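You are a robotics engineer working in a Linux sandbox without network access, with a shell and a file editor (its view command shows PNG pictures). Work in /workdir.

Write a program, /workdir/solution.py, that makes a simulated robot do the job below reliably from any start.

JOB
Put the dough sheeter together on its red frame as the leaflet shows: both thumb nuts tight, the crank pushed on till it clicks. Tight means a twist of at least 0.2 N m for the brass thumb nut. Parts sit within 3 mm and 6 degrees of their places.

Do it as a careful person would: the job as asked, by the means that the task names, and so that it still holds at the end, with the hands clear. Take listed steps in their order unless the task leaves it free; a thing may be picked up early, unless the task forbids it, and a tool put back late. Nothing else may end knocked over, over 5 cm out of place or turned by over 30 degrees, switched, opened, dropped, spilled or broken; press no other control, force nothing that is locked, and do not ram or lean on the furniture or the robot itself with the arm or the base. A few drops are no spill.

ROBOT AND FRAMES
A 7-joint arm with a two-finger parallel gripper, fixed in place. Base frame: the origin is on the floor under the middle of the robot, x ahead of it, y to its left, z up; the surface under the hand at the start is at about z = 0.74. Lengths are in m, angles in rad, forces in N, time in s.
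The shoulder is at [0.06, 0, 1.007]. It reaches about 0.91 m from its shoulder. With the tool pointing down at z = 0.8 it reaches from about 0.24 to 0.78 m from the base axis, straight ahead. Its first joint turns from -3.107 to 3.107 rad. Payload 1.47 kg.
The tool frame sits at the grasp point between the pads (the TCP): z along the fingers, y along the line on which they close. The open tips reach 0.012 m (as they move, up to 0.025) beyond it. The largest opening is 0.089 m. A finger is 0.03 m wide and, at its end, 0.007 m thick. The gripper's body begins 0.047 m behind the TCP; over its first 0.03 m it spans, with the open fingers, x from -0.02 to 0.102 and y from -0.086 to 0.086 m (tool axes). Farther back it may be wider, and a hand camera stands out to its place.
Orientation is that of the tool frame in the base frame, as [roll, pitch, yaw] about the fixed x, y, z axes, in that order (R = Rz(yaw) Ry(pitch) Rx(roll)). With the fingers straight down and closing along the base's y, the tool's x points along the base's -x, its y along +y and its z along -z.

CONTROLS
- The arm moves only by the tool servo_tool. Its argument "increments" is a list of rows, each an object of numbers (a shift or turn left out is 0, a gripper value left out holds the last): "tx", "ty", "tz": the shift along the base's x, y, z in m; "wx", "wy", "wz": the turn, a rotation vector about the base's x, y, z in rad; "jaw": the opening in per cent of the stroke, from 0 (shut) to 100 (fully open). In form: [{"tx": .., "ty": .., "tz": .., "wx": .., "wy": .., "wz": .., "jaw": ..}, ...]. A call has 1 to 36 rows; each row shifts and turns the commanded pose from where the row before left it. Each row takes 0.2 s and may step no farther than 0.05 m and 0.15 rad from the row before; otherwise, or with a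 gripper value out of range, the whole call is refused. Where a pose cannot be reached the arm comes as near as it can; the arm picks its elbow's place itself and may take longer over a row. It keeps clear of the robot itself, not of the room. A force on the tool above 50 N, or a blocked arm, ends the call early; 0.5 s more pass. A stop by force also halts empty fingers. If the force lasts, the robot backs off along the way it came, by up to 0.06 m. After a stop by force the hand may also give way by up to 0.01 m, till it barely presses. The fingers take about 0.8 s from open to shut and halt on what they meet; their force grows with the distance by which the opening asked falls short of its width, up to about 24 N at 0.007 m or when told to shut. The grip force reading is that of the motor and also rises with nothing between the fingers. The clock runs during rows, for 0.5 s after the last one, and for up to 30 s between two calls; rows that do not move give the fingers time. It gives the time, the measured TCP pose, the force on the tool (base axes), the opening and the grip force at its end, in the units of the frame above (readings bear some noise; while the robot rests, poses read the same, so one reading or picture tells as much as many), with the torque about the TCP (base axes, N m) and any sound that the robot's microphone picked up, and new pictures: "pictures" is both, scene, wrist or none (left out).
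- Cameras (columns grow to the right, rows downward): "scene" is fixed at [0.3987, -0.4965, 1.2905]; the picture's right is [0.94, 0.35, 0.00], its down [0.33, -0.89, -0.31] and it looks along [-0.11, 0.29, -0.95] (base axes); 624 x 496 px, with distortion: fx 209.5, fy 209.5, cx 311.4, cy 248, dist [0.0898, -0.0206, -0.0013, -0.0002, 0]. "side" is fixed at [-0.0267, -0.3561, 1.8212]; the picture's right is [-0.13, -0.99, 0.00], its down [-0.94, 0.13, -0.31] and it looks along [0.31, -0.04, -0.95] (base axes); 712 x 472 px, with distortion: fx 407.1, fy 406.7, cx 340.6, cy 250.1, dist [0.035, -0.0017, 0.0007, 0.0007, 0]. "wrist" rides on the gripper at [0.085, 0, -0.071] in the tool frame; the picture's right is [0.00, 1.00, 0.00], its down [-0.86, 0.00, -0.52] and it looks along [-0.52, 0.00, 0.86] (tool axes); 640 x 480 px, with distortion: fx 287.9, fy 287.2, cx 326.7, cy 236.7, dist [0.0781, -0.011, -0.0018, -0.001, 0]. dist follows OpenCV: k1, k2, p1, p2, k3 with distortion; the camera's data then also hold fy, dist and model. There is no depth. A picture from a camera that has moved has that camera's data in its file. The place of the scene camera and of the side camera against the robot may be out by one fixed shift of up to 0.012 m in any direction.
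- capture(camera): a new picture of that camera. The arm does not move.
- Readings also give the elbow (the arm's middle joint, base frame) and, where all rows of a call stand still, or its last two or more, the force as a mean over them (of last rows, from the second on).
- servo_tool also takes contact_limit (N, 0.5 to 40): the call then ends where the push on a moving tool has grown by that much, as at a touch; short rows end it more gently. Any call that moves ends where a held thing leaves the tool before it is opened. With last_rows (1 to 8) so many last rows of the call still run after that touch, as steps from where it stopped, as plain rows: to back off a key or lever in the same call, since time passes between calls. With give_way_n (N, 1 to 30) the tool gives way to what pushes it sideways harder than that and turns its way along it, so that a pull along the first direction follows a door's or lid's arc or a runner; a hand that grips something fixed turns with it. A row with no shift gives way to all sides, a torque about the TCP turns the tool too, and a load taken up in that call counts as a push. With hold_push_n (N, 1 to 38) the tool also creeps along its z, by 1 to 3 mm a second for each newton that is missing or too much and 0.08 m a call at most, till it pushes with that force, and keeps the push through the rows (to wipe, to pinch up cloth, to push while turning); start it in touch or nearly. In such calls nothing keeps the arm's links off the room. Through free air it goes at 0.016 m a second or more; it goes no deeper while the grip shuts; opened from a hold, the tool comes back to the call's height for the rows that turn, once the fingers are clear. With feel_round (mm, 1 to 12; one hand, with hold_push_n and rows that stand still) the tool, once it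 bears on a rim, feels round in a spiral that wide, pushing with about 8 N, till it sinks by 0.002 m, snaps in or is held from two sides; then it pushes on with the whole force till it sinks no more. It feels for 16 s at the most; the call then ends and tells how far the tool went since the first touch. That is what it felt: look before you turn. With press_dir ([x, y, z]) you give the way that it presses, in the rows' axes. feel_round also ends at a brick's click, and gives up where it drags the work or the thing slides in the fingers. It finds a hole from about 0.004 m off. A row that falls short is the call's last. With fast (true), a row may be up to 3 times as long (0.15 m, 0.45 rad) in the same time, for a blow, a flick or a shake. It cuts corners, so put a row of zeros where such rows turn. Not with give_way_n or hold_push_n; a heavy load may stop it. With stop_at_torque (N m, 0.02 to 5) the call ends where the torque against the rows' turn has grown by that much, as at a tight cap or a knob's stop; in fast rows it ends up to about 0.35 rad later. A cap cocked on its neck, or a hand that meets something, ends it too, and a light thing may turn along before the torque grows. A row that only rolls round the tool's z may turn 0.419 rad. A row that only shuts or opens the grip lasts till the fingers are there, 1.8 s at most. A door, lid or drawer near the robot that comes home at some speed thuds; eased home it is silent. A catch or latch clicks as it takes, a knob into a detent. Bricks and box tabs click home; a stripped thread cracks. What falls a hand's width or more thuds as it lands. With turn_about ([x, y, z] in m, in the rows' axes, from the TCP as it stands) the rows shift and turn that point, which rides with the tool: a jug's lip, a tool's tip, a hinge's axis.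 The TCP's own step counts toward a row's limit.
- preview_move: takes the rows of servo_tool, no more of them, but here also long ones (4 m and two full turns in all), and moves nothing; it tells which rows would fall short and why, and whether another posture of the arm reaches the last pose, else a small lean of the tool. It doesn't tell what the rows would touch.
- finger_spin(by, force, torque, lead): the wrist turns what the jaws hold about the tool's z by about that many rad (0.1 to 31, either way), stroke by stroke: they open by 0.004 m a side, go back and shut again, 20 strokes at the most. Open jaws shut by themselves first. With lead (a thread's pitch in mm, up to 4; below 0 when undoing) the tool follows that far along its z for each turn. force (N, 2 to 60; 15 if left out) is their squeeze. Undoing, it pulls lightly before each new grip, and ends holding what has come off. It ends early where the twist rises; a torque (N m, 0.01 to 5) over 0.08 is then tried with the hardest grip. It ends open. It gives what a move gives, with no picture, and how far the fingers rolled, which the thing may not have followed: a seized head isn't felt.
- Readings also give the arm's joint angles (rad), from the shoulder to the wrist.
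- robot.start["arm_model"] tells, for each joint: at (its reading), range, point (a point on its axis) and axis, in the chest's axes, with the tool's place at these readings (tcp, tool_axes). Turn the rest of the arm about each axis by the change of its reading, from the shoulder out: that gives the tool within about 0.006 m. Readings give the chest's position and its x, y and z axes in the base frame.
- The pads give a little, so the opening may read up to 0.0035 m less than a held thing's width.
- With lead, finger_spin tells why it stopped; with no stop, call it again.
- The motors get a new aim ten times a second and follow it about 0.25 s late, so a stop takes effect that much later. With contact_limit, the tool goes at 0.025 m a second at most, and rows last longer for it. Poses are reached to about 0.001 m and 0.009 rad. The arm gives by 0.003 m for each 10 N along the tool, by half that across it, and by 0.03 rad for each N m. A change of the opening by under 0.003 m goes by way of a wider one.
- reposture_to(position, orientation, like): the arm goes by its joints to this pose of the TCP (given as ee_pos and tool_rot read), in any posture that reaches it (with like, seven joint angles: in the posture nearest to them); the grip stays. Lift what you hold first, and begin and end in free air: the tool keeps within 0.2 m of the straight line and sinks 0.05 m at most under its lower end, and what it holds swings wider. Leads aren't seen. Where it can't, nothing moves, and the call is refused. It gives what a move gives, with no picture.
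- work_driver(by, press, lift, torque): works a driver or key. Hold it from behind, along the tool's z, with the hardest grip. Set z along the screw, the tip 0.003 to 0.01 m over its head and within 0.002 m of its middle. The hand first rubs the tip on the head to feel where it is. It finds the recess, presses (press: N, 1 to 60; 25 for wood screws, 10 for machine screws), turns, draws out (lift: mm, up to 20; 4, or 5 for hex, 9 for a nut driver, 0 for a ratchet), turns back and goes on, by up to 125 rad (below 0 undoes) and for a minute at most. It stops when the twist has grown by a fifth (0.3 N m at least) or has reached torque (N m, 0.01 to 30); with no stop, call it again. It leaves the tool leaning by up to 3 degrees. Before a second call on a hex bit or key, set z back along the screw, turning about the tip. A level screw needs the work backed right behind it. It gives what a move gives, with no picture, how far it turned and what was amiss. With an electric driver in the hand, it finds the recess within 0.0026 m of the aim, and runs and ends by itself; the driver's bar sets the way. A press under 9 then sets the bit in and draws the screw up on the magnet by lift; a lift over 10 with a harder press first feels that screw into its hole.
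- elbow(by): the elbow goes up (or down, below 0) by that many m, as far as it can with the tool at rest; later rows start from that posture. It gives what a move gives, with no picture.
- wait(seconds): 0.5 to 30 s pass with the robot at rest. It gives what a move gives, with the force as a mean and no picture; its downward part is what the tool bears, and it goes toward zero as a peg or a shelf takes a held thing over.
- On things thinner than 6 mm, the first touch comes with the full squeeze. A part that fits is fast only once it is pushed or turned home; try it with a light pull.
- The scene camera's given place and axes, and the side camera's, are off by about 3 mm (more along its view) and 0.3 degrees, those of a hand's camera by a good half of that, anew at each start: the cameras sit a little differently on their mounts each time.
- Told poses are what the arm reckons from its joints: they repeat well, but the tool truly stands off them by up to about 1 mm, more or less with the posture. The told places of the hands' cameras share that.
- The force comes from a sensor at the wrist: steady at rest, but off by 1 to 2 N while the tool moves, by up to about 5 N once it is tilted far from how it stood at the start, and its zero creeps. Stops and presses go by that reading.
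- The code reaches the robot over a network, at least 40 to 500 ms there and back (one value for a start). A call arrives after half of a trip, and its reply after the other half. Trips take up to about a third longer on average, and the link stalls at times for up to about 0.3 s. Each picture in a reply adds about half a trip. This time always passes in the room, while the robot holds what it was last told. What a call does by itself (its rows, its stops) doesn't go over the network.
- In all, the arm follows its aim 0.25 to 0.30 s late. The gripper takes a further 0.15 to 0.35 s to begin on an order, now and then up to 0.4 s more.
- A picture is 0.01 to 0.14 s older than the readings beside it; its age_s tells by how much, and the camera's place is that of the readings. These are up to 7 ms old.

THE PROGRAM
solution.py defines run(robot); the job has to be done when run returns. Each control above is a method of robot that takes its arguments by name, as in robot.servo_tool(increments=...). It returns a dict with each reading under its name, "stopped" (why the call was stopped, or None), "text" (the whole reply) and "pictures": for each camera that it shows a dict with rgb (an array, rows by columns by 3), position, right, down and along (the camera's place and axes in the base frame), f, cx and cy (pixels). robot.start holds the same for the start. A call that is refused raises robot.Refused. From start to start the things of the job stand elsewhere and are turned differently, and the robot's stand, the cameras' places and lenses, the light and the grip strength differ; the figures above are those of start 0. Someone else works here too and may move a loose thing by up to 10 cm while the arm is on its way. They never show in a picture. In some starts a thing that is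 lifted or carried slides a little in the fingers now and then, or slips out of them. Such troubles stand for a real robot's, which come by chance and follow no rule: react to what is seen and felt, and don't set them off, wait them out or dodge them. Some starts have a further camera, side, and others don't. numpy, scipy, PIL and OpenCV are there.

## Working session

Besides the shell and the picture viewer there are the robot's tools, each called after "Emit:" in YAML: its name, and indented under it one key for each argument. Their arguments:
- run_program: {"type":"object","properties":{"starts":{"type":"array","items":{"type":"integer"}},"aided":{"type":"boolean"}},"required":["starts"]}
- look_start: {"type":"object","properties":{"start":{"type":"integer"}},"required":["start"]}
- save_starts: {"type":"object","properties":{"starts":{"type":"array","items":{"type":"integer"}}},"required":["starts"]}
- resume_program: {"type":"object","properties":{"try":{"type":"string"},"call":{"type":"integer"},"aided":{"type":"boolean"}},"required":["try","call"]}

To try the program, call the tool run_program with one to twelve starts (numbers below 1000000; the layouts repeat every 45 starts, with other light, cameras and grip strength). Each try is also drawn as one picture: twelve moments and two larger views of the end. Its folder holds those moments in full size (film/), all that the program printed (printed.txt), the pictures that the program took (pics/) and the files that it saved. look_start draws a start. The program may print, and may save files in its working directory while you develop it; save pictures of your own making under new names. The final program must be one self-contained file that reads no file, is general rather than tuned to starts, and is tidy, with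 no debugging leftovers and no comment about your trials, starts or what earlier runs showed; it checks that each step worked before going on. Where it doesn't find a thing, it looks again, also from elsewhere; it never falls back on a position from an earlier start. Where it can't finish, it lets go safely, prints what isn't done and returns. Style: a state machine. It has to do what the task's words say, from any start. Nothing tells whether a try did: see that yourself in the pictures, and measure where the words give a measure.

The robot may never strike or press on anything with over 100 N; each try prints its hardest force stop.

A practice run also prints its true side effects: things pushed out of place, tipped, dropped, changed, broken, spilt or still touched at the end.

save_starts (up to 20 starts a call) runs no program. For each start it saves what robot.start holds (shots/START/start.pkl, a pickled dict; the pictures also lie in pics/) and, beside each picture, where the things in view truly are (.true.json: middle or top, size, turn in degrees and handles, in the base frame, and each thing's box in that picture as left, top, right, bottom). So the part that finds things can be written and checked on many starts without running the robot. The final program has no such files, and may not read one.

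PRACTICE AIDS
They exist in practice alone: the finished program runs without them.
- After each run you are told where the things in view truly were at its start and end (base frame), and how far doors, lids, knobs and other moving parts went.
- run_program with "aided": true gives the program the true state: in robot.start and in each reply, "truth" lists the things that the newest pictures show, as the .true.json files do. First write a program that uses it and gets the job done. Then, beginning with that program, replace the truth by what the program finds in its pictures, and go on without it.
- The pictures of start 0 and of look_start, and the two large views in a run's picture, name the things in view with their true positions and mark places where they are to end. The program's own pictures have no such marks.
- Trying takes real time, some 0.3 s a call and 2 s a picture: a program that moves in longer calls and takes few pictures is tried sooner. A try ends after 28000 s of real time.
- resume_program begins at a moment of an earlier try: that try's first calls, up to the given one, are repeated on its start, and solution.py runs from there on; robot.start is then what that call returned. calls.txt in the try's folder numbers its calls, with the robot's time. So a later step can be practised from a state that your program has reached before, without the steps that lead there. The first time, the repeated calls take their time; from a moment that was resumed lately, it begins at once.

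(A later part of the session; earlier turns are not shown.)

```bash
cd /workdir && ls && wc -l src/*.py dv/*.py && cat runs/009_start2/log.txt | tail -60
```

```text
__pycache__
build.py
dev.py
dv
ed.py
geo.py
m.py
pics
prog.py
runs
shots
solution.py
src
start0
tmp
   84 src/a_head.py
  114 src/b_shape.py
   96 src/c_models.py
  295 src/d_vision.py
  182 src/e_scene.py
  155 src/f_arm.py
  200 src/g_plan.py
  256 src/h_job.py
   51 dv/log.py
    1 dv/stop.py
   10 dv/survey.py
 1444 total
   held 0.48 [-1.17 -0.12  0.78  0.59 -8.24 -2.98]
   frame [  0.59   0.63 253.74] [-0.68 -0.17  0.04  1.43 -1.46  0.57]
   miss [  3.22   0.28 144.41  -0.99  10.76   9.72]
   #19 t93.1 servo30 {'contact_limit': 8} [490.  -53.3 790.5] F [0.  0.3 0. ] M [-0.05  0.02  0.  ] w35.3 q357 [ 0.88 -0.42  1.67] el 1.28 PIC 
   held 0.48 [-0.16  0.12  0.19  0.88  1.47  0.17]
   frame [  0.52   0.48 309.74] [ 0.04 -0.47 -0.36  0.23 -0.76 -2.21]
   miss [-0.92  0.01 -0.79 -2.07 -0.43 -4.26]
   #20 t94.9 servo2 {'contact_limit': 8} [489.2 -52.3 791.6] F [-0.1  0.3  0. ] M [-0.06 -0.02 -0.01] w35.3 q357 [ 0.88 -0.42  1.66] el 1.28  
== insert crumb tray cpu38
   before [ 0.16  0.81 11.9  -2.08  0.46  4.76]
   #21 t98.8 servo15 {'contact_limit': 6} [490.6 -52.6 779.6] F [-0.4  0.3  1. ] M [-0.08 -0.04 -0.01] w35.3 q357 [ 0.83 -0.47  1.71] el 1.27  stopped in row 15: TOUCH
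   after [-0.35 -0.59 -0.15  6.91  2.4  -4.32]
   #22 t99.8 servo1  [490.7 -52.6 779.6] F [-0.2  0.1  0.6] M [-0.03 -0.03 -0.01] w35.3 q357 [ 0.83 -0.47  1.71] el 1.27 PIC 
   held 0.51 [ 0.44  0.06 -0.43  1.2  -6.3  -1.43]
== release crumb tray cpu38
   #23 t101.7 servo3 {'give_way_n': 2} [490.8 -52.6 779.6] F [-0.2  0.1  0.7] M [-0.05 -0.06  0.  ] w34.7 q357 [ 0.83 -0.47  1.71] el 1.27  
   #24 t103.4 servo1  [490.7 -52.6 779.6] F [0.  0.2 0.3] M [-0.04 -0.01 -0.01] w48.7 q357 [ 0.83 -0.47  1.71] el 1.27  
   #25 t106.5 servo11  [490.7 -52.4 925. ] F [-0.2  0.1  0.1] M [-0.04 -0.01 -0.01] w48.7 q357 [0.97 0.1  1.28] el 1.3 PIC 
== check crumb tray cpu38
   frame [  0.55   0.93 373.12] [ 0.03  0.46  0.28 -0.17  0.46  2.  ]
   check [  0.56   0.97 219.24] [-1.27  0.06  1.16 50.01 16.48 -5.86]
== choose crumb tray cpu39
   plan 1.7 grasp 0.7 pick 0.0 tilt 0 open 37 place 1.0 tilt 0
== approach white block cpu41
   #26 t113.1 servo12  [ 630.9 -229.2  818. ] F [-0.2 -0.2  0.1] M [ 0.02 -0.02  0.  ] w36.9 q357 [ 0.85 -0.7   0.22] el 1.17  
   #27 t114.4 servo2  [ 631.8 -229.1  819.1] F [-0.3  0.3  0.1] M [-0.06 -0.04 -0.02] w36.9 q357 [ 0.85 -0.69  0.22] el 1.17 PIC 
   look 0.54 [ 0.01 -0.61  0.01  0.01 -0.01  3.82]
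   plan 1.7 grasp 0.7 pick 0.0 tilt 0 open 37 place 1.0 tilt 0
== grasp white block cpu43
   #28 t117.4 servo1  [ 632.7 -229.5  799.5] F [-0.3 -0.7  0.6] M [ 0.09 -0.07 -0.01] w36.9 q357 [ 0.82 -0.71  0.22] el 1.17  
   #29 t119.3 servo5 {'contact_limit': 8} [ 632.3 -228.7  774.3] F [-0.1  0.2  0.5] M [-0.04 -0.02 -0.01] w36.9 q357 [ 0.79 -0.73  0.23] el 1.16  
   #30 t120.9 servo1  [ 632.2 -228.7  774. ] F [-0.2  0.3  0.3] M [-0.05 -0.02 -0.01] w21.1 q357 [ 0.79 -0.73  0.24] el 1.16  
   #31 t122.4 servo3  [ 631.9 -228.1  814.5] F [-0.3  0.   0.1] M [-0.02 -0.07 -0.02] w21.1 q357 [ 0.85 -0.7   0.23] el 1.17  
== carry white block cpu43
   #32 t126.4 servo15  [472.2  54.8 954.9] F [-0.2 -0.1  0.1] M [-0.01 -0.02 -0.01] w21.1 q357 [ 2.07 -0.37  0.33] el 1.29 PIC 
== align white block cpu43
   held 0.56 [ 0.06 -0.99  0.36 -0.3   3.77 -1.22]
   frame [  0.57   0.94 405.54] [ 0.41 -0.27  0.43 -0.61  0.44  0.04]
   miss [ 0.59 -0.12 58.94  3.21 -9.21  2.32]
   #33 t130.4 servo13 {'contact_limit': 8} [474.   54.7 896. ] F [-0.4  0.4  0.4] M [-0.06 -0.07 -0.01] w21.1 q357 [ 1.89 -0.29  0.25] el 1.29 PIC 
   held 0.6 [ 0.66 -0.22 -0.25  0.2   0.07 -0.72]
   frame [  0.59   0.72 393.58] [ 0.44 -0.34  0.3   0.68 -1.4  -0.86]
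   miss [-1.15 -0.42 -0.13 -0.75  1.06  4.89]
   #34 t132.1 servo2 {'contact_limit': 8} [473.   55.2 895.8] F [-0.3  0.3 -0.1] M [-0.07 -0.06 -0.02] w21.1 q357 [ 1.9  -0.29  0.26] el 1.29  
== insert white block cpu44
   before [ 0.51 -0.   76.85  1.06 -2.78  4.88]
   #35 t137.1 servo28 {'contact_limit': 6} [472.3  54.5 833.4] F [-1.9  0.7  1.7] M [-0.07 -0.18  0.02] w21.1 q357 [ 1.83  0.24 -0.14] el 1.29  stopped in row 21: TOUCH
   after [-0.66  0.45 14.48 -3.94  6.41 -4.09]
   #36 t139.3 servo4 {'hold_push_n': 8, 'feel_round': 3, 'press_dir': [0, 0, -1]} [472.   55.  829.7] F [0.2 0.  0.2] M [-0.01  0.   -0.01] w21.1 q357 [ 1.82  0.25 -0.13] el 1.29  the tool went since the first touch: [-0.0009, 0.0002, -0.0034] | stops so far: 1, the hardest at 50 N | stopped in row 4: the force on the tool passed its limit at 50 N (the readings are from after the stop); the commanded pose is now the measured one
   felt [ -0.22   0.02  10.92 -22.96   4.65 -22.08]
   #37 t140.3 servo1  [472.1  55.  829.8] F [-0.2  0.2  0.2] M [-0.03 -0.04 -0.02] w21.1 q357 [ 1.82  0.25 -0.13] el 1.29 PIC stops so far: 1, the hardest at 50 N
   held 0.5 [  0.52   0.39  -1.03   0.22 -22.73   0.05]
Traceback (most recent call last):
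  File "solution.py", line 1422, in run
    state=job.advance(state) if hasattr(job,'advance') else state()
                                                            ~~~~~^^
  File "solution.py", line 1357, in insert
    raise Trouble("not seated")
<run_path>.Trouble: not seated
```

```bash
cd /workdir && cat src/a_head.py src/b_shape.py src/c_models.py
```

```text
"""Assembles the dough sheeter on its red frame, in the order of the leaflet."""
import collections
import functools
import itertools

import cv2
import numpy as np
from scipy.spatial import ConvexHull
from scipy.spatial.transform import Rotation

MM = 0.001
TABLE_Z = 0.74
UP = np.array([0.0, 0.0, 1.0])


# ---------------------------------------------------------------- poses

def unit(v):
    v = np.asarray(v, float)
    return v / np.linalg.norm(v)


def wrap(angle, period=2 * np.pi):
    return (angle + period / 2) % period - period / 2


def pose(position=(0, 0, 0), rotvec=(0, 0, 0)):
    T = np.eye(4)
    T[:3, :3] = cv2.Rodrigues(np.asarray(rotvec, float))[0]
    T[:3, 3] = position
    return T


def shift(x=0.0, y=0.0, z=0.0):
    return pose((x, y, z))


def rot_x(a):
    return pose(rotvec=(a, 0, 0))


def rot_y(a):
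    return pose(rotvec=(0, a, 0))


def rot_z(a):
    return pose(rotvec=(0, 0, a))


def inv(T):
    out = np.eye(4)
    out[:3, :3] = T[:3, :3].T
    out[:3, 3] = -T[:3, :3].T @ T[:3, 3]
    return out


def apply(T, points):
    return np.asarray(points, float) @ T[:3, :3].T + T[:3, 3]


def rotvec_of(T):
    return Rotation.from_matrix(T[:3, :3]).as_rotvec()


def twist_of(T):
    return np.r_[T[:3, 3], rotvec_of(T)]


def heading(v):
    return float(np.arctan2(v[1], v[0]))


def adjoint(T):
    """Carries a small (shift, turn) from the axes of T into the outer axes."""
    A = np.zeros((6, 6))
    A[:3, :3] = A[3:, 3:] = T[:3, :3]
    A[:3, 3:] = np.cross(T[:3, 3], T[:3, :3].T).T
    return A


def moved(T, offset):
    out = T.copy()
    out[:3, 3] += offset
    return out


# ---------------------------------------------------------------- solid models

def box(xs, ys, zs):
    return np.array(list(itertools.product(xs, ys, zs)), float)


def prism(outline, axis, ends):
    return np.array([np.insert(np.array(p, float), axis, e) for p in outline for e in ends])


def rod(axis, middle, profile, sides=28):
    """A turned solid; profile lists (place along the axis, radius)."""
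    angles = np.arange(sides) * 2 * np.pi / sides
    ring = np.c_[np.cos(angles), np.sin(angles)]
    return np.vstack([np.insert(middle + r * ring, axis, at, axis=1) for at, r in profile])


def mirrored(solids, *signs):
    return list(solids) + [s * np.array(signs) for s in solids]


class Shape:
    """A union of convex solids (corners in mm), with points along its edges."""

    def __init__(self, solids, spacing=2.0):
        self.solids = [np.asarray(s, float) * MM for s in solids]
        self.corners = np.vstack(self.solids)
        planes, edges, first = [], [], 0
        for solid in self.solids:
            hull = ConvexHull(solid)
            planes.append(np.unique(hull.equations.round(6), axis=0))
            for face, others in enumerate(hull.neighbors):
                for k, other in enumerate(others):
                    a, b = hull.equations[face, :3], hull.equations[other, :3]
                    if other > face and a @ b < 0.99999:
                        i, j = np.delete(hull.simplices[face], k)
                        count = max(1, round(np.linalg.norm(solid[i] - solid[j]) / MM / spacing))
                        edges += [np.r_[first + i, first + j, (n + 0.5) / count, a, b, 0.5 / count]
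                                  for n in range(count)]
            first += len(solid)
        self.planes = np.vstack(planes)
        self.firsts = np.cumsum([0] + [len(p) for p in planes[:-1]])
        edges = np.array(edges)
        start, end = self.corners[edges[:, 0].astype(int)], self.corners[edges[:, 1].astype(int)]
        points = start + (end - start) * edges[:, 2:3]
        tangents = (end - start) / np.linalg.norm(end - start, axis=1, keepdims=True)
        a, b = edges[:, 3:6], edges[:, 6:9]
        angles = (np.arange(24) + 0.5) * np.pi / 12
        filled = np.mean([self.depth(points + 2e-4 * (np.cos(t) * a + np.sin(t) * np.cross(tangents, a))) > -1e-6
                          for t in angles], axis=0)
        smooth = np.sum(a * b, axis=1) > 0.9
        keep = np.where(smooth, filled < 0.55, (np.abs(filled - 0.5) > 0.09) & (filled < 0.9))
        keep = np.random.default_rng(0).permutation(np.flatnonzero(keep))
        self.lengths = (2 * np.linalg.norm(end - start, axis=1) * edges[:, 9])[keep]
        self.edges = edges[keep]
        self.points, self.tangents, self.smooth = points[keep], tangents[keep], smooth[keep]
        self.side_a, self.side_b = a[keep], b[keep]
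        self.low, self.high = self.corners.min(0), self.corners.max(0)
        self.middle = (self.low + self.high) / 2
        self.radius = np.linalg.norm(self.corners - self.middle, axis=1).max()

    def depth(self, points):
        """How deep each point lies in the shape; below 0 outside."""
        heights = self.planes[:, :3] @ points.T + self.planes[:, 3:]
        return -np.maximum.reduceat(heights, self.firsts).min(axis=0)

    def hides(self, points, eye, margin=-1e-4):
        """Which points the shape, grown by margin, hides from the eye."""
        heights = self.planes[:, :3] @ points.T + self.planes[:, 3:] - margin
        rates = self.planes[:, :3] @ (eye - points).T
        rates[np.abs(rates) < 1e-12] = 1e-12
        cuts = -heights / rates
        enter = np.maximum.reduceat(np.where(rates < 0, cuts, 0.0), self.firsts)
        leave = np.minimum.reduceat(np.where(rates > 0, cuts, 1.0), self.firsts)
        return (np.maximum(enter, 0) < np.minimum(leave, 1)).any(axis=0)

    def edges_seen(self, eye, most=900):
        """The indices of edge points that show from the eye."""
        rays = eye - self.points
        a, b = np.sum(rays * self.side_a, axis=1) > 0, np.sum(rays * self.side_b, axis=1) > 0
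        index = np.flatnonzero(np.where(self.smooth, a != b, a | b))[:most]
        return index[~self.hides(self.points[index], eye)]

    def inner(self):
        """Points spread through the shape's volume."""
        points = np.random.default_rng(0).uniform(self.low, self.high, (3000, 3))
        return points[self.depth(points) > 0][:60]

    def probes(self):
        """A thinned set of surface points, for clearance tests."""
        points = np.vstack([self.corners, self.points])
        return points[np.unique(np.round(points / 0.004), axis=0, return_index=True)[1]]


def gap(shape_a, pose_a, shape_b, pose_b, limit=0.02):
    """About the least distance between two placed shapes, up to limit."""
    between = inv(pose_b) @ pose_a
    if np.linalg.norm(apply(between, shape_a.middle) - shape_b.middle) > shape_a.radius + shape_b.radius + limit:
        return limit
    least = limit
    for mover, other, T in ((shape_a, shape_b, between), (shape_b, shape_a, inv(between))):
        points = apply(T, mover.probes)
        near = np.all((points > other.low - limit) & (points < other.high + limit), axis=1)
        if near.any():
            least = min(least, -other.depth(points[near]).max())
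    return least


def lowest(shape, T):
    return apply(T, shape.corners)[:, 2].min()


def frame_solids():
    post = prism([(12.6, 43.8), (33.9, 43.8), (33.9, 116), (15.1, 116), (12.6, 111)], 0, (74.1, 85.9))
    fence = (11.8, 18.4)
    quarter = [post, box((65.8, 68.5), (19.3, 81), fence), box((52.3, 65.8), (19.3, 21.9), fence),
               box((52.3, 65.8), (78.3, 81), fence)]
    half = mirrored(quarter, 1, -1, 1) + [
        box((74.1, 85.9), (-33.9, 33.9), (11.8, 43.8)), box((56.7, 59.4), (-13.7, 13.7), fence),
        rod(2, (80, -23), [(116, 3), (138.7, 3), (139.6, 2.2)], 16)]
    return mirrored(half, -1, -1, 1) + [box((-109.6, 109.6), (-87.7, 87.7), (0, 11.8))]


def block_solids(height, notch_below):
    """An H-shaped block that rides on the posts, with a half-round notch on top."""
    angles = np.linspace(0, np.pi / 2, 5)
    ys, deep = 5.5 * np.sin(angles), 5.5 * np.cos(angles)
    top, foot = height - 0.1 - deep, 0.1 + deep * notch_below
    zs = (0.1, height - 0.1)
    half = [prism([(ys[i], foot[i]), (ys[i + 1], foot[i + 1]), (ys[i + 1], top[i + 1]), (ys[i], top[i])],
                  0, (-10.55, 10.55)) for i in range(4)]
    half += [box((-10.55, 10.55), (5.5, 12), zs)] + mirrored([box((6.67, 10.55), (12, 16.9), zs)], -1, 1, 1)
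    return mirrored(half, 1, -1, 1)


def tray_solids():
    walls = [box((-55.3, 55.3), (14.9, 17.3), (0, 17.9)), box((52.9, 55.3), (-14.9, 14.9), (0, 17.9))]
    return mirrored(walls, -1, -1, 1) + [box((-52.9, 52.9), (-14.9, 14.9), (0, 2))]


def roller_solids(drive):
    solids = [rod(0, (0, 0), [(-a, r), (b, r)], 24) for a, b, r in
              ((59.5, 59.5, 15), (67.4, 67.4, 8), (93.6, 99.6 if drive else 93.6, 5))]
    return solids + [rod(0, (0, 0), [(99.6, 3.7), (115.4, 3.7)], 24)] * drive


def rest_solids():
    chocks = [box((43.5, 53.4), ys, (7.7, 16)) for ys in ((16, 22), (50, 56))]
    return [box((-59.8, 59.8), (-65.6, 65.6), (0, 7.7))] + mirrored(mirrored(chocks, -1, 1, 1), 1, -1, 1)


def table_solids():
    return mirrored([box((62.3, 64.4), (-26.8, 26.8), (0, 82.3))], -1, 1, 1) + [
        box((-62.3, 62.3), (-26.5, 26.5), (50.6, 65.4))]


def bridge_solids():
    hole = rod(2, (80, -23), [(7.8, 3.6), (8.05, 3.6)], 12)
    return [box((-93.8, 93.8), (-31.9, 31.9), (0, 7.8)), box((-34, 34), (-7.9, 7.9), (7.8, 29.8))] + mirrored(
        [hole], -1, -1, 1)


def nut_solids():
    return [rod(2, (0, 0), [(5.9, 12.85), (15.9, 12.85)], 32), rod(2, (0, 0), [(0, 8), (5.9, 8)], 20),
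            rod(2, (0, 0), [(15.9, 3.45), (16.15, 3.45)], 16)]


def crank_solids():
    """The hub's socket opens downward at the origin."""
    return [rod(2, (0, 0), [(0, 10.8), (16.3, 10.8)]), rod(2, (40.2, 0), [(0, 10), (16.3, 10)]),
            box((-9.6, 50.3), (-9.3, 9.3), (16.3, 25.4)),
            rod(2, (40.2, 0), [(25.4, 6.5), (30, 8.8), (57.5, 9.05), (61.9, 6.1)])]


def leaflet_solids():
    """The sheet leans back from its lower edge, which lies along y."""
    return [prism([(0, 2), (148.5, 259.2), (149.5, 258.7), (1, 1.5)], 1, (-210, 210))]


def fingertip(opening):
    """How far the tips reach beyond the tool's origin at this opening."""
    return float(np.interp(opening, [0.02, 0.035, 0.045, 0.062, 0.075, 0.089],
                           [0.025, 0.0242, 0.023, 0.0199, 0.0166, 0.0122]))


@functools.cache
def fingers_shape(opening_mm):
    pad, tip = opening_mm / 2, fingertip(opening_mm * MM) / MM
    outline = [(-11, tip), (11, tip), (15, tip - 4), (15, tip - 43), (-15, tip - 43), (-15, tip - 4)]
    elbow = min(pad + 44, 86)
    finger = [prism(outline, 1, (pad, pad + 6.8)), box((-9, 9), (pad + 6.8, pad + 13), (tip - 43, tip - 19)),
              prism([(pad, tip - 42), (pad + 16, tip - 41), (elbow, tip - 66), (elbow, -80), (35, -95),
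                     (10, -70)], 0, (-17, 17))]
    return Shape(mirrored(finger, 1, -1, 1), spacing=4)


def fingers_at(opening):
    """The fingers at this opening, in tool axes."""
    return fingers_shape(round(opening / MM))


HAND_BODY = Shape([box((-20, 20), (-36, 36), (-45, -77)),
                   np.vstack([box((-20, 20), (-40, 40), (-70,)), box((-40, 40), (-52, 52), (-110, -150))]),
                   box((66, 102), (-25, 25), (-97, -55)), box((-56, -34), (-26, 26), (-128, -72)),
                   prism([(30, -130), (40, -130), (80, -88), (70, -84)], 1, (-6, 6)),
                   rod(2, (0, 0), [(-290, 55), (-150, 50)], 8)], spacing=6)
```

```bash
cd /workdir && cat src/d_vision.py src/e_scene.py
```

```text
# ---------------------------------------------------------------- pictures

Outline = collections.namedtuple("Outline", "index pixels normals weights share")
Support = collections.namedtuple("Support", "rating share amount")

EDGE_BY_CHANCE = 0.3
MAP_CORNER, MAP_CELL, MAP_SIZE = np.array([-0.5, -1.05]), 0.003, (540, 700)


@functools.cache
def undistortion(lens, size):
    fx, fy, cx, cy = lens[:4]
    K = np.array([[fx, 0, cx], [0, fy, cy], [0, 0, 1]])
    return cv2.initUndistortRectifyMap(K, np.array(lens[4:]), None, K, size, cv2.CV_32F)


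def blur(image, sigma):
    return cv2.GaussianBlur(image, (0, 0), sigma)


def disc(radius):
    return cv2.getStructuringElement(cv2.MORPH_ELLIPSE, (2 * radius + 1, 2 * radius + 1))


def ramp(values, low, high):
    return np.clip((values - low) / (high - low), 0, 1)


class View:
    """A picture of the hand camera, freed of distortion, with the camera's pose."""

    def __init__(self, picture, camera_error, tool, opening):
        lens = (picture["f"], picture["fy"], picture["cx"], picture["cy"], *np.ravel(picture["dist"]).tolist())
        self.height, self.width = picture["rgb"].shape[:2]
        columns, rows = undistortion(lens, (self.width, self.height))
        self.focal, self.centre = np.array(lens[:2]), np.array(lens[2:4])
        self.image = blur(cv2.remap(picture["rgb"].astype(np.float32), columns, rows, cv2.INTER_CUBIC), 0.5)
        inside = (columns > 1) & (columns < self.width - 2) & (rows > 1) & (rows < 0.92 * self.height)
        self.usable = cv2.erode(inside.astype(np.uint8), disc(3), borderValue=0) > 0
        self.told = pose(picture["position"])
        self.told[:3, :3] = Rotation.from_matrix(
            np.array([picture["right"], picture["down"], picture["along"]]).T).as_matrix()
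        self.pose = self.told @ camera_error
        self.tool, self.hand = tool, fingers_at(opening)
        self.tints, self.widened = {}, {}

    @property
    def eye(self):
        return self.pose[:3, 3]

    def pixels(self, points):
        local = apply(inv(self.pose), points)
        return local[..., :2] / np.maximum(local[..., 2:], 0.005) * self.focal + self.centre

    def cells(self, points, offsets):
        """The column and row of each point under each offset, held to the picture's border."""
        x, y, z = (apply(inv(self.pose), points).T.astype(np.float32)[:, None, :]
                   + (offsets @ self.pose[:3, :3]).T.astype(np.float32)[:, :, None])
        z = np.maximum(z, 0.005)
        return [np.clip(c / z * np.float32(self.focal[k]) + np.float32(self.centre[k] + 0.5), 0, size - 1).astype(int)
                for k, (c, size) in enumerate(((x, self.width), (y, self.height)))]

    def on_level(self, pixels, z):
        """Where the rays through these pixels meet the height z."""
        flat = (np.atleast_2d(pixels) - self.centre) / self.focal
        rays = np.c_[flat, np.ones(len(flat))] @ self.pose[:3, :3].T
        return self.eye + rays * (z - self.eye[2]) / np.minimum(rays[:, 2:], -0.05)

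    def at(self, image, pixels):
        """The image's values at these pixels, and 0 outside it."""
        u, v = np.round(pixels).astype(int).T
        inside = (u >= 0) & (u < self.width) & (v >= 0) & (v < self.height)
        return image[v * inside, u * inside] * inside

    def covers(self, point, radius):
        """Whether a good part of a ball round the point shows."""
        ring = point + 0.6 * radius * np.array([[0, 0, 0], [1, 0, 0], [-1, 0, 0], [0, 1, 0], [0, -1, 0]])
        return self.at(self.clear, self.pixels(ring)).sum() >= 2

    def silhouette(self, shape, T, grow=0):
        mask = np.zeros((self.height, self.width), np.uint8)
        for solid in shape.solids:
            points = apply(T, solid)
            if apply(inv(self.pose), points)[:, 2].min() > 0.005:
                cv2.fillConvexPoly(mask, cv2.convexHull(self.pixels(points).round().astype(np.int32)), 1)
        return cv2.dilate(mask, disc(grow)) > 0

    def clear(self):
        """The pixels that the hand does not cover."""
        return self.usable & ~self.silhouette(self.hand, self.tool, 4)

    def slopes(self):
        smooth = blur(self.image, 0.5)
        return [cv2.Sobel(smooth, cv2.CV_32F, dx, 1 - dx, scale=1 / 8) for dx in (1, 0)]

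    def steepness(self):
        return np.sqrt((self.slopes[0] ** 2 + self.slopes[1] ** 2).sum(axis=2))

    def edge_maps(self):
        """For each of twelve directions, how well each pixel passes for an edge across it."""
        gx, gy = self.slopes
        xx, xy, yy = ((a * b).sum(axis=2) for a, b in ((gx, gx), (gx, gy), (gy, gy)))
        maps = []
        for angle in np.arange(12) * np.pi / 12:
            c, s = np.float32(np.cos(angle)), np.float32(np.sin(angle))
            square = np.maximum(c * c * xx + 2 * c * s * xy + s * s * yy, 0)
            across, along = np.sqrt(square), np.sqrt(np.maximum(xx + yy - square, 0))
            line = cv2.line(np.zeros((3, 3), np.uint8), (round(1 - c), round(1 - s)), (round(1 + c), round(1 + s)), 1)
            crest = across / (cv2.dilate(across, line) + 1e-3)
            straight = ramp(across / (across + along + 1e-3), 0.55, 0.75)
            maps.append(ramp(across, 2.5, 9) * straight * ramp(crest, 0.45, 0.9))
        return np.array(maps)

    def evidence(self, grow):
        """The edge maps, widened: above 0 for an edge, below 0 for none, 0 where nothing shows."""
        if grow not in self.widened:
            kernel = np.ones((grow + 1, grow + 1), np.uint8)
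            self.widened[grow] = np.array([(cv2.dilate(m, kernel) - EDGE_BY_CHANCE) * self.clear
                                           for m in self.edge_maps], np.float32)
        return self.widened[grow]

    def chroma(self):
        logs = np.log(np.maximum(blur(self.image, 0.8), 0) + 4)
        return logs[..., [0, 2]] - logs[..., [1]]

    def tint(self, name, table_chroma):
        """How well each pixel goes with a colour, judged against that of the table."""
        if name not in self.tints:
            red, blue = np.moveaxis(self.chroma - table_chroma, 2, 0)
            if name == "red":
                fit_ = ramp(red, 0.45, 0.6) * ramp(blue, -0.25, -0.15)
            elif name == "blue":
                fit_ = ramp(blue - red, 0.4, 0.6) * ramp(blue, 0.2, 0.3)
            elif name == "yellow":
                fit_ = ramp(-blue, 0.4, 0.55)
            elif name == "brown":
                fit_ = ramp(red, 0.12, 0.2) * ramp(-blue, 0.05, 0.12) * ramp(blue, -0.6, -0.45)
            elif name == "green":
                fit_ = ramp(-red, 0.25, 0.4) * ramp(-blue, -0.25, -0.15)
            elif name == "bare":
                fit_ = (blur(np.hypot(red, blue), 1.5) < 0.06) & (blur(self.steepness, 1.5) < 5.5)
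            else:
                busy = cv2.morphologyEx((self.steepness > 9).astype(np.float32), cv2.MORPH_CLOSE, disc(3))
                fit_ = np.maximum(busy, ramp(blur(np.hypot(red, blue), 1.0), 0.05, 0.1))
            self.tints[name] = (fit_ * self.clear).astype(np.float32)
        return self.tints[name]

    def from_above(self, image, z):
        """The image laid on the height z, in the cells of the table's map."""
        seen = inv(self.pose) @ shift(*MAP_CORNER, z)
        K = np.array([[self.focal[0], 0, self.centre[0]], [0, self.focal[1], self.centre[1]], [0, 0, 1]])
        H = K @ np.c_[seen[:3, :2] * MAP_CELL, seen[:3, 3]]
        flat = cv2.warpPerspective(image.astype(np.float32), H, MAP_SIZE, flags=cv2.WARP_INVERSE_MAP | 1)
        return flat * (np.add.outer(H[2, 1] * np.arange(MAP_SIZE[1]), H[2, 0] * np.arange(MAP_SIZE[0])) > -H[2, 2])

    def outline(self, shape, T, blockers=(), most=900):
        """The shape's edge points that show in the picture."""
        index = shape.edges_seen(apply(inv(T), self.eye), most)
        points = apply(T, shape.points[index])
        pixels = self.pixels(points)
        keep = self.at(self.usable, pixels) & ((points - self.eye) @ self.pose[:3, 2] > 0.03)
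        for other, place, margin in [(self.hand, self.tool, 0.0015)] + [(s, P, -2e-4) for s, P in blockers]:
            if keep.any():
                keep[keep] = ~other.hides(apply(inv(place), points[keep]), apply(inv(place), self.eye), margin)
        share = keep.sum() / max(len(keep), 1)
        index, points, pixels = index[keep], points[keep], pixels[keep]
        along = self.pixels(points + shape.lengths[index, None] * shape.tangents[index] @ T[:3, :3].T) - pixels
        lengths = np.linalg.norm(along, axis=1) + 1e-9
        return Outline(index, pixels, along[:, ::-1] * [1, -1] / lengths[:, None], np.minimum(lengths / 4, 1), share)

    def nearest_edges(self, pixels, normals, reach):
        """How far along each normal the picture's nearest edge lies, and how strong it is."""
        steps = np.arange(-reach - 1.5, reach + 1.51, 0.5)
        line = pixels[:, None] + normals[:, None] * steps[None, :, None]
        profile = 0
        for aside in (-1.5, 0, 1.5):
            spots = (line + aside * (normals[:, ::-1] * [-1, 1])[:, None]).astype(np.float32)
            profile = profile + cv2.remap(self.image, spots[..., 0], spots[..., 1], cv2.INTER_CUBIC) / 3
        slope, steps = np.linalg.norm(profile[:, 2:] - profile[:, :-2], axis=2), steps[2:-2]
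        before, here, after = slope[:, :-2], slope[:, 1:-1], slope[:, 2:]
        merit = (here >= np.maximum(before, after)) * np.minimum(here, 25) * np.exp(-(steps / reach) ** 2)
        pick = np.arange(len(pixels)), merit.argmax(axis=1)
        a, b, c = before[pick], here[pick], after[pick]
        offsets = steps[pick[1]] + np.clip(0.25 * (a - c) / np.minimum(a - 2 * b + c, -1e-6), -0.5, 0.5)
        return offsets, b * (merit[pick] > 0)

    def equations(self, shape, T, blockers, reach):
        """The normal equations for a small (shift, turn) of T in its own axes."""
        index, pixels, normals, weights, _ = self.outline(shape, T, blockers)
        if len(index) == 0:
            return np.zeros((6, 6)), np.zeros(6)
        offsets, strengths = self.nearest_edges(pixels, normals, reach)
        weights = weights * ramp(strengths, 3, 13) / (1 + (offsets / (0.35 * reach)) ** 2)
        seen = inv(self.pose) @ T
        local = apply(seen, shape.points[index])
        flat = normals * self.focal / local[:, 2:]
        pull = np.c_[flat, -np.sum(flat * local[:, :2], axis=1) / local[:, 2]] @ seen[:3, :3]
        J = np.c_[pull, np.cross(shape.points[index], pull)]
        return J.T @ (J * weights[:, None]), J.T @ (weights * offsets)

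    def support(self, shape, T, blockers=()):
        """How far above chance the picture bears out the edges that show, their share of all, and their amount."""
        _, pixels, normals, weights, share = self.outline(shape, T, blockers)
        if len(pixels) < 8:
            return Support(0.0, 0.0, 0.0)
        offsets, _ = self.nearest_edges(pixels, normals, 2)
        u, v = np.round(pixels + normals * np.clip(offsets, -0.8, 0.8)[:, None]).astype(int).T
        found = np.average(self.edge_maps[direction_bins(normals), v, u], weights=weights)
        return Support(float(found) - EDGE_BY_CHANCE, share, weights.sum())


def direction_bins(normals):
    return np.round(np.arctan2(normals[:, 1], normals[:, 0]) * 12 / np.pi).astype(int) % 12


def spread(shifts, turns, axes=np.eye(4)):
    """Prior weights for a pose that is unsure by these shifts and turns; axes is its turn against theirs."""
    both = np.kron(np.eye(2), axes[:3, :3])
    return both.T @ np.diag(np.r_[np.broadcast_to(shifts, 3), np.broadcast_to(turns, 3)] ** -2.0) @ both


def level_freedom(T):
    """Prior weights for a thing that can only slide and turn on a level surface."""
    return spread((0.01, 0.01, 1e-4), (1e-3, 1e-3, 0.3), T)


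def fit(shape, start, views, prior, blockers=(), reaches=(3, 2, 2, 1.5, 1.5)):
    """The pose near start at which the shape's edges lie on those in the pictures."""
    T = start
    for reach in reaches:
        H, g = prior.copy(), -prior @ twist_of(inv(start) @ T)
        for view in views:
            dH, dg = view.equations(shape, T, blockers, reach)
            H, g = H + dH, g + dg
        step = np.linalg.solve(H, g)
        T = T @ pose(step[:3], step[3:])
    return T


def calibrate(shape, start, views, blockers=()):
    """Fits the camera's offset on its mount together with one thing's pose; gives both."""
    T, error = start, np.eye(4)
    prior = np.zeros((12, 12))
    prior[:6, :6], prior[6:, 6:] = level_freedom(start), spread((0.002, 0.002, 0.004), 0.004)
    for reach in (5, 4, 3, 3, 2, 2, 1.5, 1.5):
        H, g = prior.copy(), -prior @ np.r_[twist_of(inv(start) @ T), twist_of(error)]
        for view in views:
            view.pose = view.told @ error
            dH, dg = view.equations(shape, T, blockers, reach)
            carry = -adjoint(inv(T) @ view.pose)
            slack = dH @ carry @ np.linalg.inv(carry.T @ dH @ carry + spread(0.0004, 0.001)) @ carry.T
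            both = np.c_[np.eye(6), carry]
            H, g = H + both.T @ (dH - slack @ dH) @ both, g + both.T @ (dg - slack @ dg)
        step = np.linalg.solve(H, g)
        T, error = T @ pose(step[:3], step[3:6]), error @ pose(step[6:9], step[9:])
    return T, error


def grid_of(span, step, axes=((1, 0, 0), (0, 1, 0))):
    """Offsets that fill a disc in the plane of two axes."""
    line = np.arange(-round(span / step), round(span / step) + 1) * step
    return np.array([(a, b) for a in line for b in line if np.hypot(a, b) <= span + step / 2]) @ np.array(axes)


def scan(shape, starts, views, grid, step, tints=None, blockers=()):
    """Tries each start under each offset of the grid; gives each one's best (score, pose), best first."""
    found = []
    for T in starts:
        edges, colour, shown = np.zeros((3, len(grid)))
        for n, view in enumerate(views):
            index = shape.edges_seen(apply(inv(T), view.eye), 220)
            if blockers:
                index = view.outline(shape, T, blockers, 400)[0]
            if len(index) < 8:
                continue
            points = apply(T, shape.points[index])
            along = view.pixels(points + 1e-4 * shape.tangents[index] @ T[:3, :3].T) - view.pixels(points)
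            distance = np.median(np.linalg.norm(points - view.eye, axis=1))
            maps = view.evidence(int(np.clip(round(step * view.focal[0] / distance), 1, 12)))
            u, v = view.cells(points, grid)
            edges += maps[direction_bins(along[:, ::-1] * [1, -1]), v, u].mean(axis=1)
            shown += view.clear[v, u].mean(axis=1)
            if tints:
                u, v = view.cells(apply(T, shape.inner[:30]), grid)
                colour += ((tints[n][v, u] - 0.5) * view.clear[v, u]).mean(axis=1)
        scores = (edges + 0.4 * colour) / (shown + 0.3)
        found.append((scores.max(), moved(T, grid[scores.argmax()])))
    return sorted(found, key=lambda item: -item[0])


# ---------------------------------------------------------------- the things on the table

HALF_TURN = rot_z(np.pi)
UPSIDE_DOWN = rot_x(np.pi)


class Kind:
    """What a sort of thing looks like, and how it can lie."""

    def __init__(self, name, solids, tint, spacing=2.0, period=np.pi, turns=(np.eye(4),), raised=0.0):
        self.name, self.shape, self.tint, self.period = name, Shape(solids, spacing), tint, period
        self.usual = [shift(z=raised) @ self.lying(turn) for turn in turns]

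    def lying(self, turn):
        """The pose, so turned, that lies on the table with its middle over the origin."""
        corners = apply(turn, self.shape.corners)
        low, high = corners.min(axis=0), corners.max(axis=0)
        return shift(*(-(low + high)[:2] / 2), TABLE_Z - low[2]) @ turn


FRAME = Kind("frame", frame_solids(), "red")
LEAFLET = Kind("leaflet", leaflet_solids(), "any", 5, 2 * np.pi)
REST = Kind("roller rest", rest_solids(), "brown")
TIN = Kind("tin", [rod(2, (0, 0), [(0, 90), (110, 90)], 48)], "green", 5, 0.0)
TRAY = Kind("crumb tray", tray_solids(), "yellow")
WHITE = Kind("white block", block_solids(20, False), "any", 1, turns=(np.eye(4), UPSIDE_DOWN))
BLUE = Kind("blue block", block_solids(31.5, True), "blue", 1)
DRIVE = Kind("long drive roller", roller_solids(True), "any", period=2 * np.pi, raised=0.0077)
IDLER = Kind("short roller", roller_solids(False), "any", raised=0.0077)
FEED = Kind("feed table", table_solids(), "any")
BRIDGE = Kind("top bridge", bridge_solids(), "red")
NUT = Kind("thumb nut", nut_solids(), "yellow", 1, 0.0)
CRANK = Kind("crank", crank_solids(), "any", 1.5, 2 * np.pi)
DRIVE_END = Shape([rod(0, (0, 0), [(90, 5), (99.6, 5)], 24), roller_solids(True)[-1]], 1)


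class Thing:
    """A thing's pose in the base frame and, once it is fitted, its seat on the frame."""

    def __init__(self, kind, place):
        self.kind, self.shape, self.pose = kind, kind.shape, place
        self.seat = None

    @property
    def middle(self):
        return apply(self.pose, self.shape.middle)


class Scene:
    """What is known to stand where, and the search for it in pictures."""

    def __init__(self, views):
        self.things, self.log = [], []
        self.chroma = np.median(np.vstack([v.chroma[(blur(v.steepness, 3) < 4) & v.clear][::20] for v in views]), axis=0)
        self.top = np.zeros(MAP_SIZE[::-1], np.uint8)
        self.map_table(views)

    def merged(self, views, images, z):
        """The mean of the views' images on the table's map."""
        seen = sum(view.from_above(view.clear, z) for view in views)
        return sum(view.from_above(image, z) for view, image in zip(views, images)) / np.maximum(seen, 1)

    def map_table(self, views):
        """Adds the wide stretches of bare surface to the known table top."""
        bare = self.merged(views, [view.tint("bare", self.chroma) for view in views], TABLE_Z) > 0.6
        bare = cv2.morphologyEx(bare.astype(np.uint8), cv2.MORPH_OPEN, disc(5))
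        _, labels, stats, _ = cv2.connectedComponentsWithStats(bare, connectivity=4)
        wide = np.isin(labels, 1 + np.flatnonzero(stats[1:, 4] * MAP_CELL ** 2 > 0.02))
        if wide.any():
            cv2.fillConvexPoly(self.top, cv2.convexHull(cv2.findNonZero(self.top | wide)), 1)

    def blockers(self, thing=None, middle=None):
        """The other things near enough to hide some of this one."""
        middle = thing.middle if middle is None else middle
        return [(t.shape, t.pose) for t in self.things
                if t is not thing and np.linalg.norm(t.middle - middle) < t.shape.radius + 0.18]

    def seeds(self, kind, views, level, most):
        """Spots where the kind's colour gathers and no known thing accounts for it."""
        images = []
        for view in views:
            image = view.tint(kind.tint, self.chroma).copy()
            for thing in self.things:
                image[view.silhouette(thing.shape, thing.pose, 4)] = 0
            images.append(image)
        width = np.sort(kind.shape.high - kind.shape.low)[1:].mean() / 3.5
        cue = self.merged(views, images, level)
        cue = (blur(cue * self.top, width / MAP_CELL) - 0.8 * blur(cue, 2.5 * width / MAP_CELL)) * self.top
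        rows, columns = np.nonzero((cue == cv2.dilate(cue, disc(3))) & (cue > 0.08))
        order = np.argsort(-cue[rows, columns])[:most]
        return MAP_CORNER + np.c_[columns[order], rows[order]] * MAP_CELL

    def rating(self, kind, T, views, blockers):
        """How well the pictures bear out such a thing at T: about 0 by chance, up to 0.9."""
        total, shown = 0.0, 0.3
        for view in views:
            edges, share, _ = view.support(kind.shape, T, blockers)
            pixels = view.pixels(apply(T, kind.shape.inner))
            pixels = pixels[view.at(view.clear, pixels)]
            colour = view.at(view.tint(kind.tint, self.chroma), pixels).mean() - 0.5 if len(pixels) else 0.0
            total, shown = total + share * (edges + 0.4 * colour), shown + share
        return total / shown

    def match(self, kind, spot, views, lyings, span=None, yaws=None):
        """The best (rating, pose) for a further thing of this kind round a spot of the table."""
        shape, middle = kind.shape, np.r_[spot[:2], TABLE_Z + 0.02]
        views = [view for view in views if view.covers(middle, shape.radius)]
        views = sorted(views, key=lambda view: np.linalg.norm(view.pixels(middle) - view.centre))[:3]
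        step = float(np.clip(shape.radius / 25, 0.0015, 0.006))
        if yaws is None:
            yaws = np.linspace(0, kind.period, max(1, round(kind.period * shape.radius / step / 1.7)), endpoint=False)
        tints = [view.tint(kind.tint, self.chroma) for view in views]
        blockers = self.blockers(middle=middle)
        results = [(-np.inf, -1.0, np.eye(4))]
        for lying in lyings:
            grid = grid_of(span or 0.005 + 0.4 * shape.radius, step)
            for other, place in blockers:
                centres = grid + apply(shift(*spot[:2]) @ lying, shape.middle)
                grid = grid[other.depth(apply(inv(place), centres)) < 0]
            if not views or len(grid) == 0:
                continue
            starts = [shift(*spot[:2]) @ rot_z(yaw) @ lying for yaw in yaws]
            for _, T in scan(shape, starts, views, grid, step, tints)[:3]:
                reach = max(2.0, step * views[0].focal[0] / np.linalg.norm(views[0].eye - middle))
                T = fit(shape, T, views, level_freedom(T), blockers, (reach, reach, 2, 1.5, 1.5))
                supports = [view.support(shape, T, blockers) for view in views]
                results.append((sum(s.rating * s.amount for s in supports), self.rating(kind, T, views, blockers), T))
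        top = max(rating for _, rating, _ in results)
        return max((item for item in results if item[1] > top - 0.15), key=lambda item: item[0])[1:]

    def search(self, kind, count, views, lyings=None, least=0.28):
        """Adds up to count further things of this kind, and gives them."""
        lyings = lyings or kind.usual
        level = apply(lyings[0], kind.shape.inner)[:, 2].mean()
        found, tried = [], {}
        while len(found) < count:
            for spot in self.seeds(kind, views, level, count + 4):
                if all(np.linalg.norm(spot - other) > 0.006 for other in tried):
                    tried[tuple(spot)] = self.match(kind, spot, views, lyings)
            good = [spot for spot, (rating, T) in tried.items() if rating > least and all(
                gap(kind.shape, T, thing.shape, thing.pose) > -0.005 for thing in self.things)]
            if not good:
                break
            self.log.append((kind, sorted(r for r, _ in tried.values())[::-1]))
            found.append(self.add(kind, tried.pop(max(good, key=lambda spot: tried[spot][0]))[1]))
        return found

    def add(self, kind, place):
        self.things.append(Thing(kind, place))
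        return self.things[-1]

    def loose(self, kind):
        return [thing for thing in self.things if thing.kind is kind and thing.seat is None]

    def find_leaflet(self, views, beyond):
        """The leaflet stands somewhere beyond this point, seen from the robot."""
        results = []
        for bearing in heading(beyond) + np.radians([-30, -15, 0, 15, 30]):
            spot = beyond[:2] + 0.25 * np.array([np.cos(bearing), np.sin(bearing)])
            results.append(self.match(LEAFLET, spot, views, LEAFLET.usual, 0.12,
                                      bearing + np.radians(np.arange(-7, 8, 1.75))))
        rating, T = max(results, key=lambda item: item[0])
        self.log.append((LEAFLET, [rating]))
        if rating > 0.3:
            self.add(LEAFLET, T)

    def find_rollers(self, wanted, views, lyings=None):
        """Finds rollers by their bodies, then tells the long one by its end."""
        rollers = self.search(IDLER, len(wanted), views, lyings, 0.2)
        options = []
        for roller, turn in itertools.product(rollers, (np.eye(4), HALF_TURN)):
            T = roller.pose @ turn
            marks = np.array([view.support(DRIVE_END, T, [(IDLER.shape, T)] + self.blockers(roller)) for view in views])
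            options.append((marks[:, 0] @ marks[:, 1] / (marks[:, 1].sum() + 0.3), roller, T))
        self.log.append((DRIVE, sorted(o[0] for o in options)[::-1]))
        if DRIVE in wanted and options:
            rating, roller, T = max(options, key=lambda item: item[0])
            if rating > 0 or len(rollers) == len(wanted):
                self.things.remove(roller)
                self.add(DRIVE, T)
```

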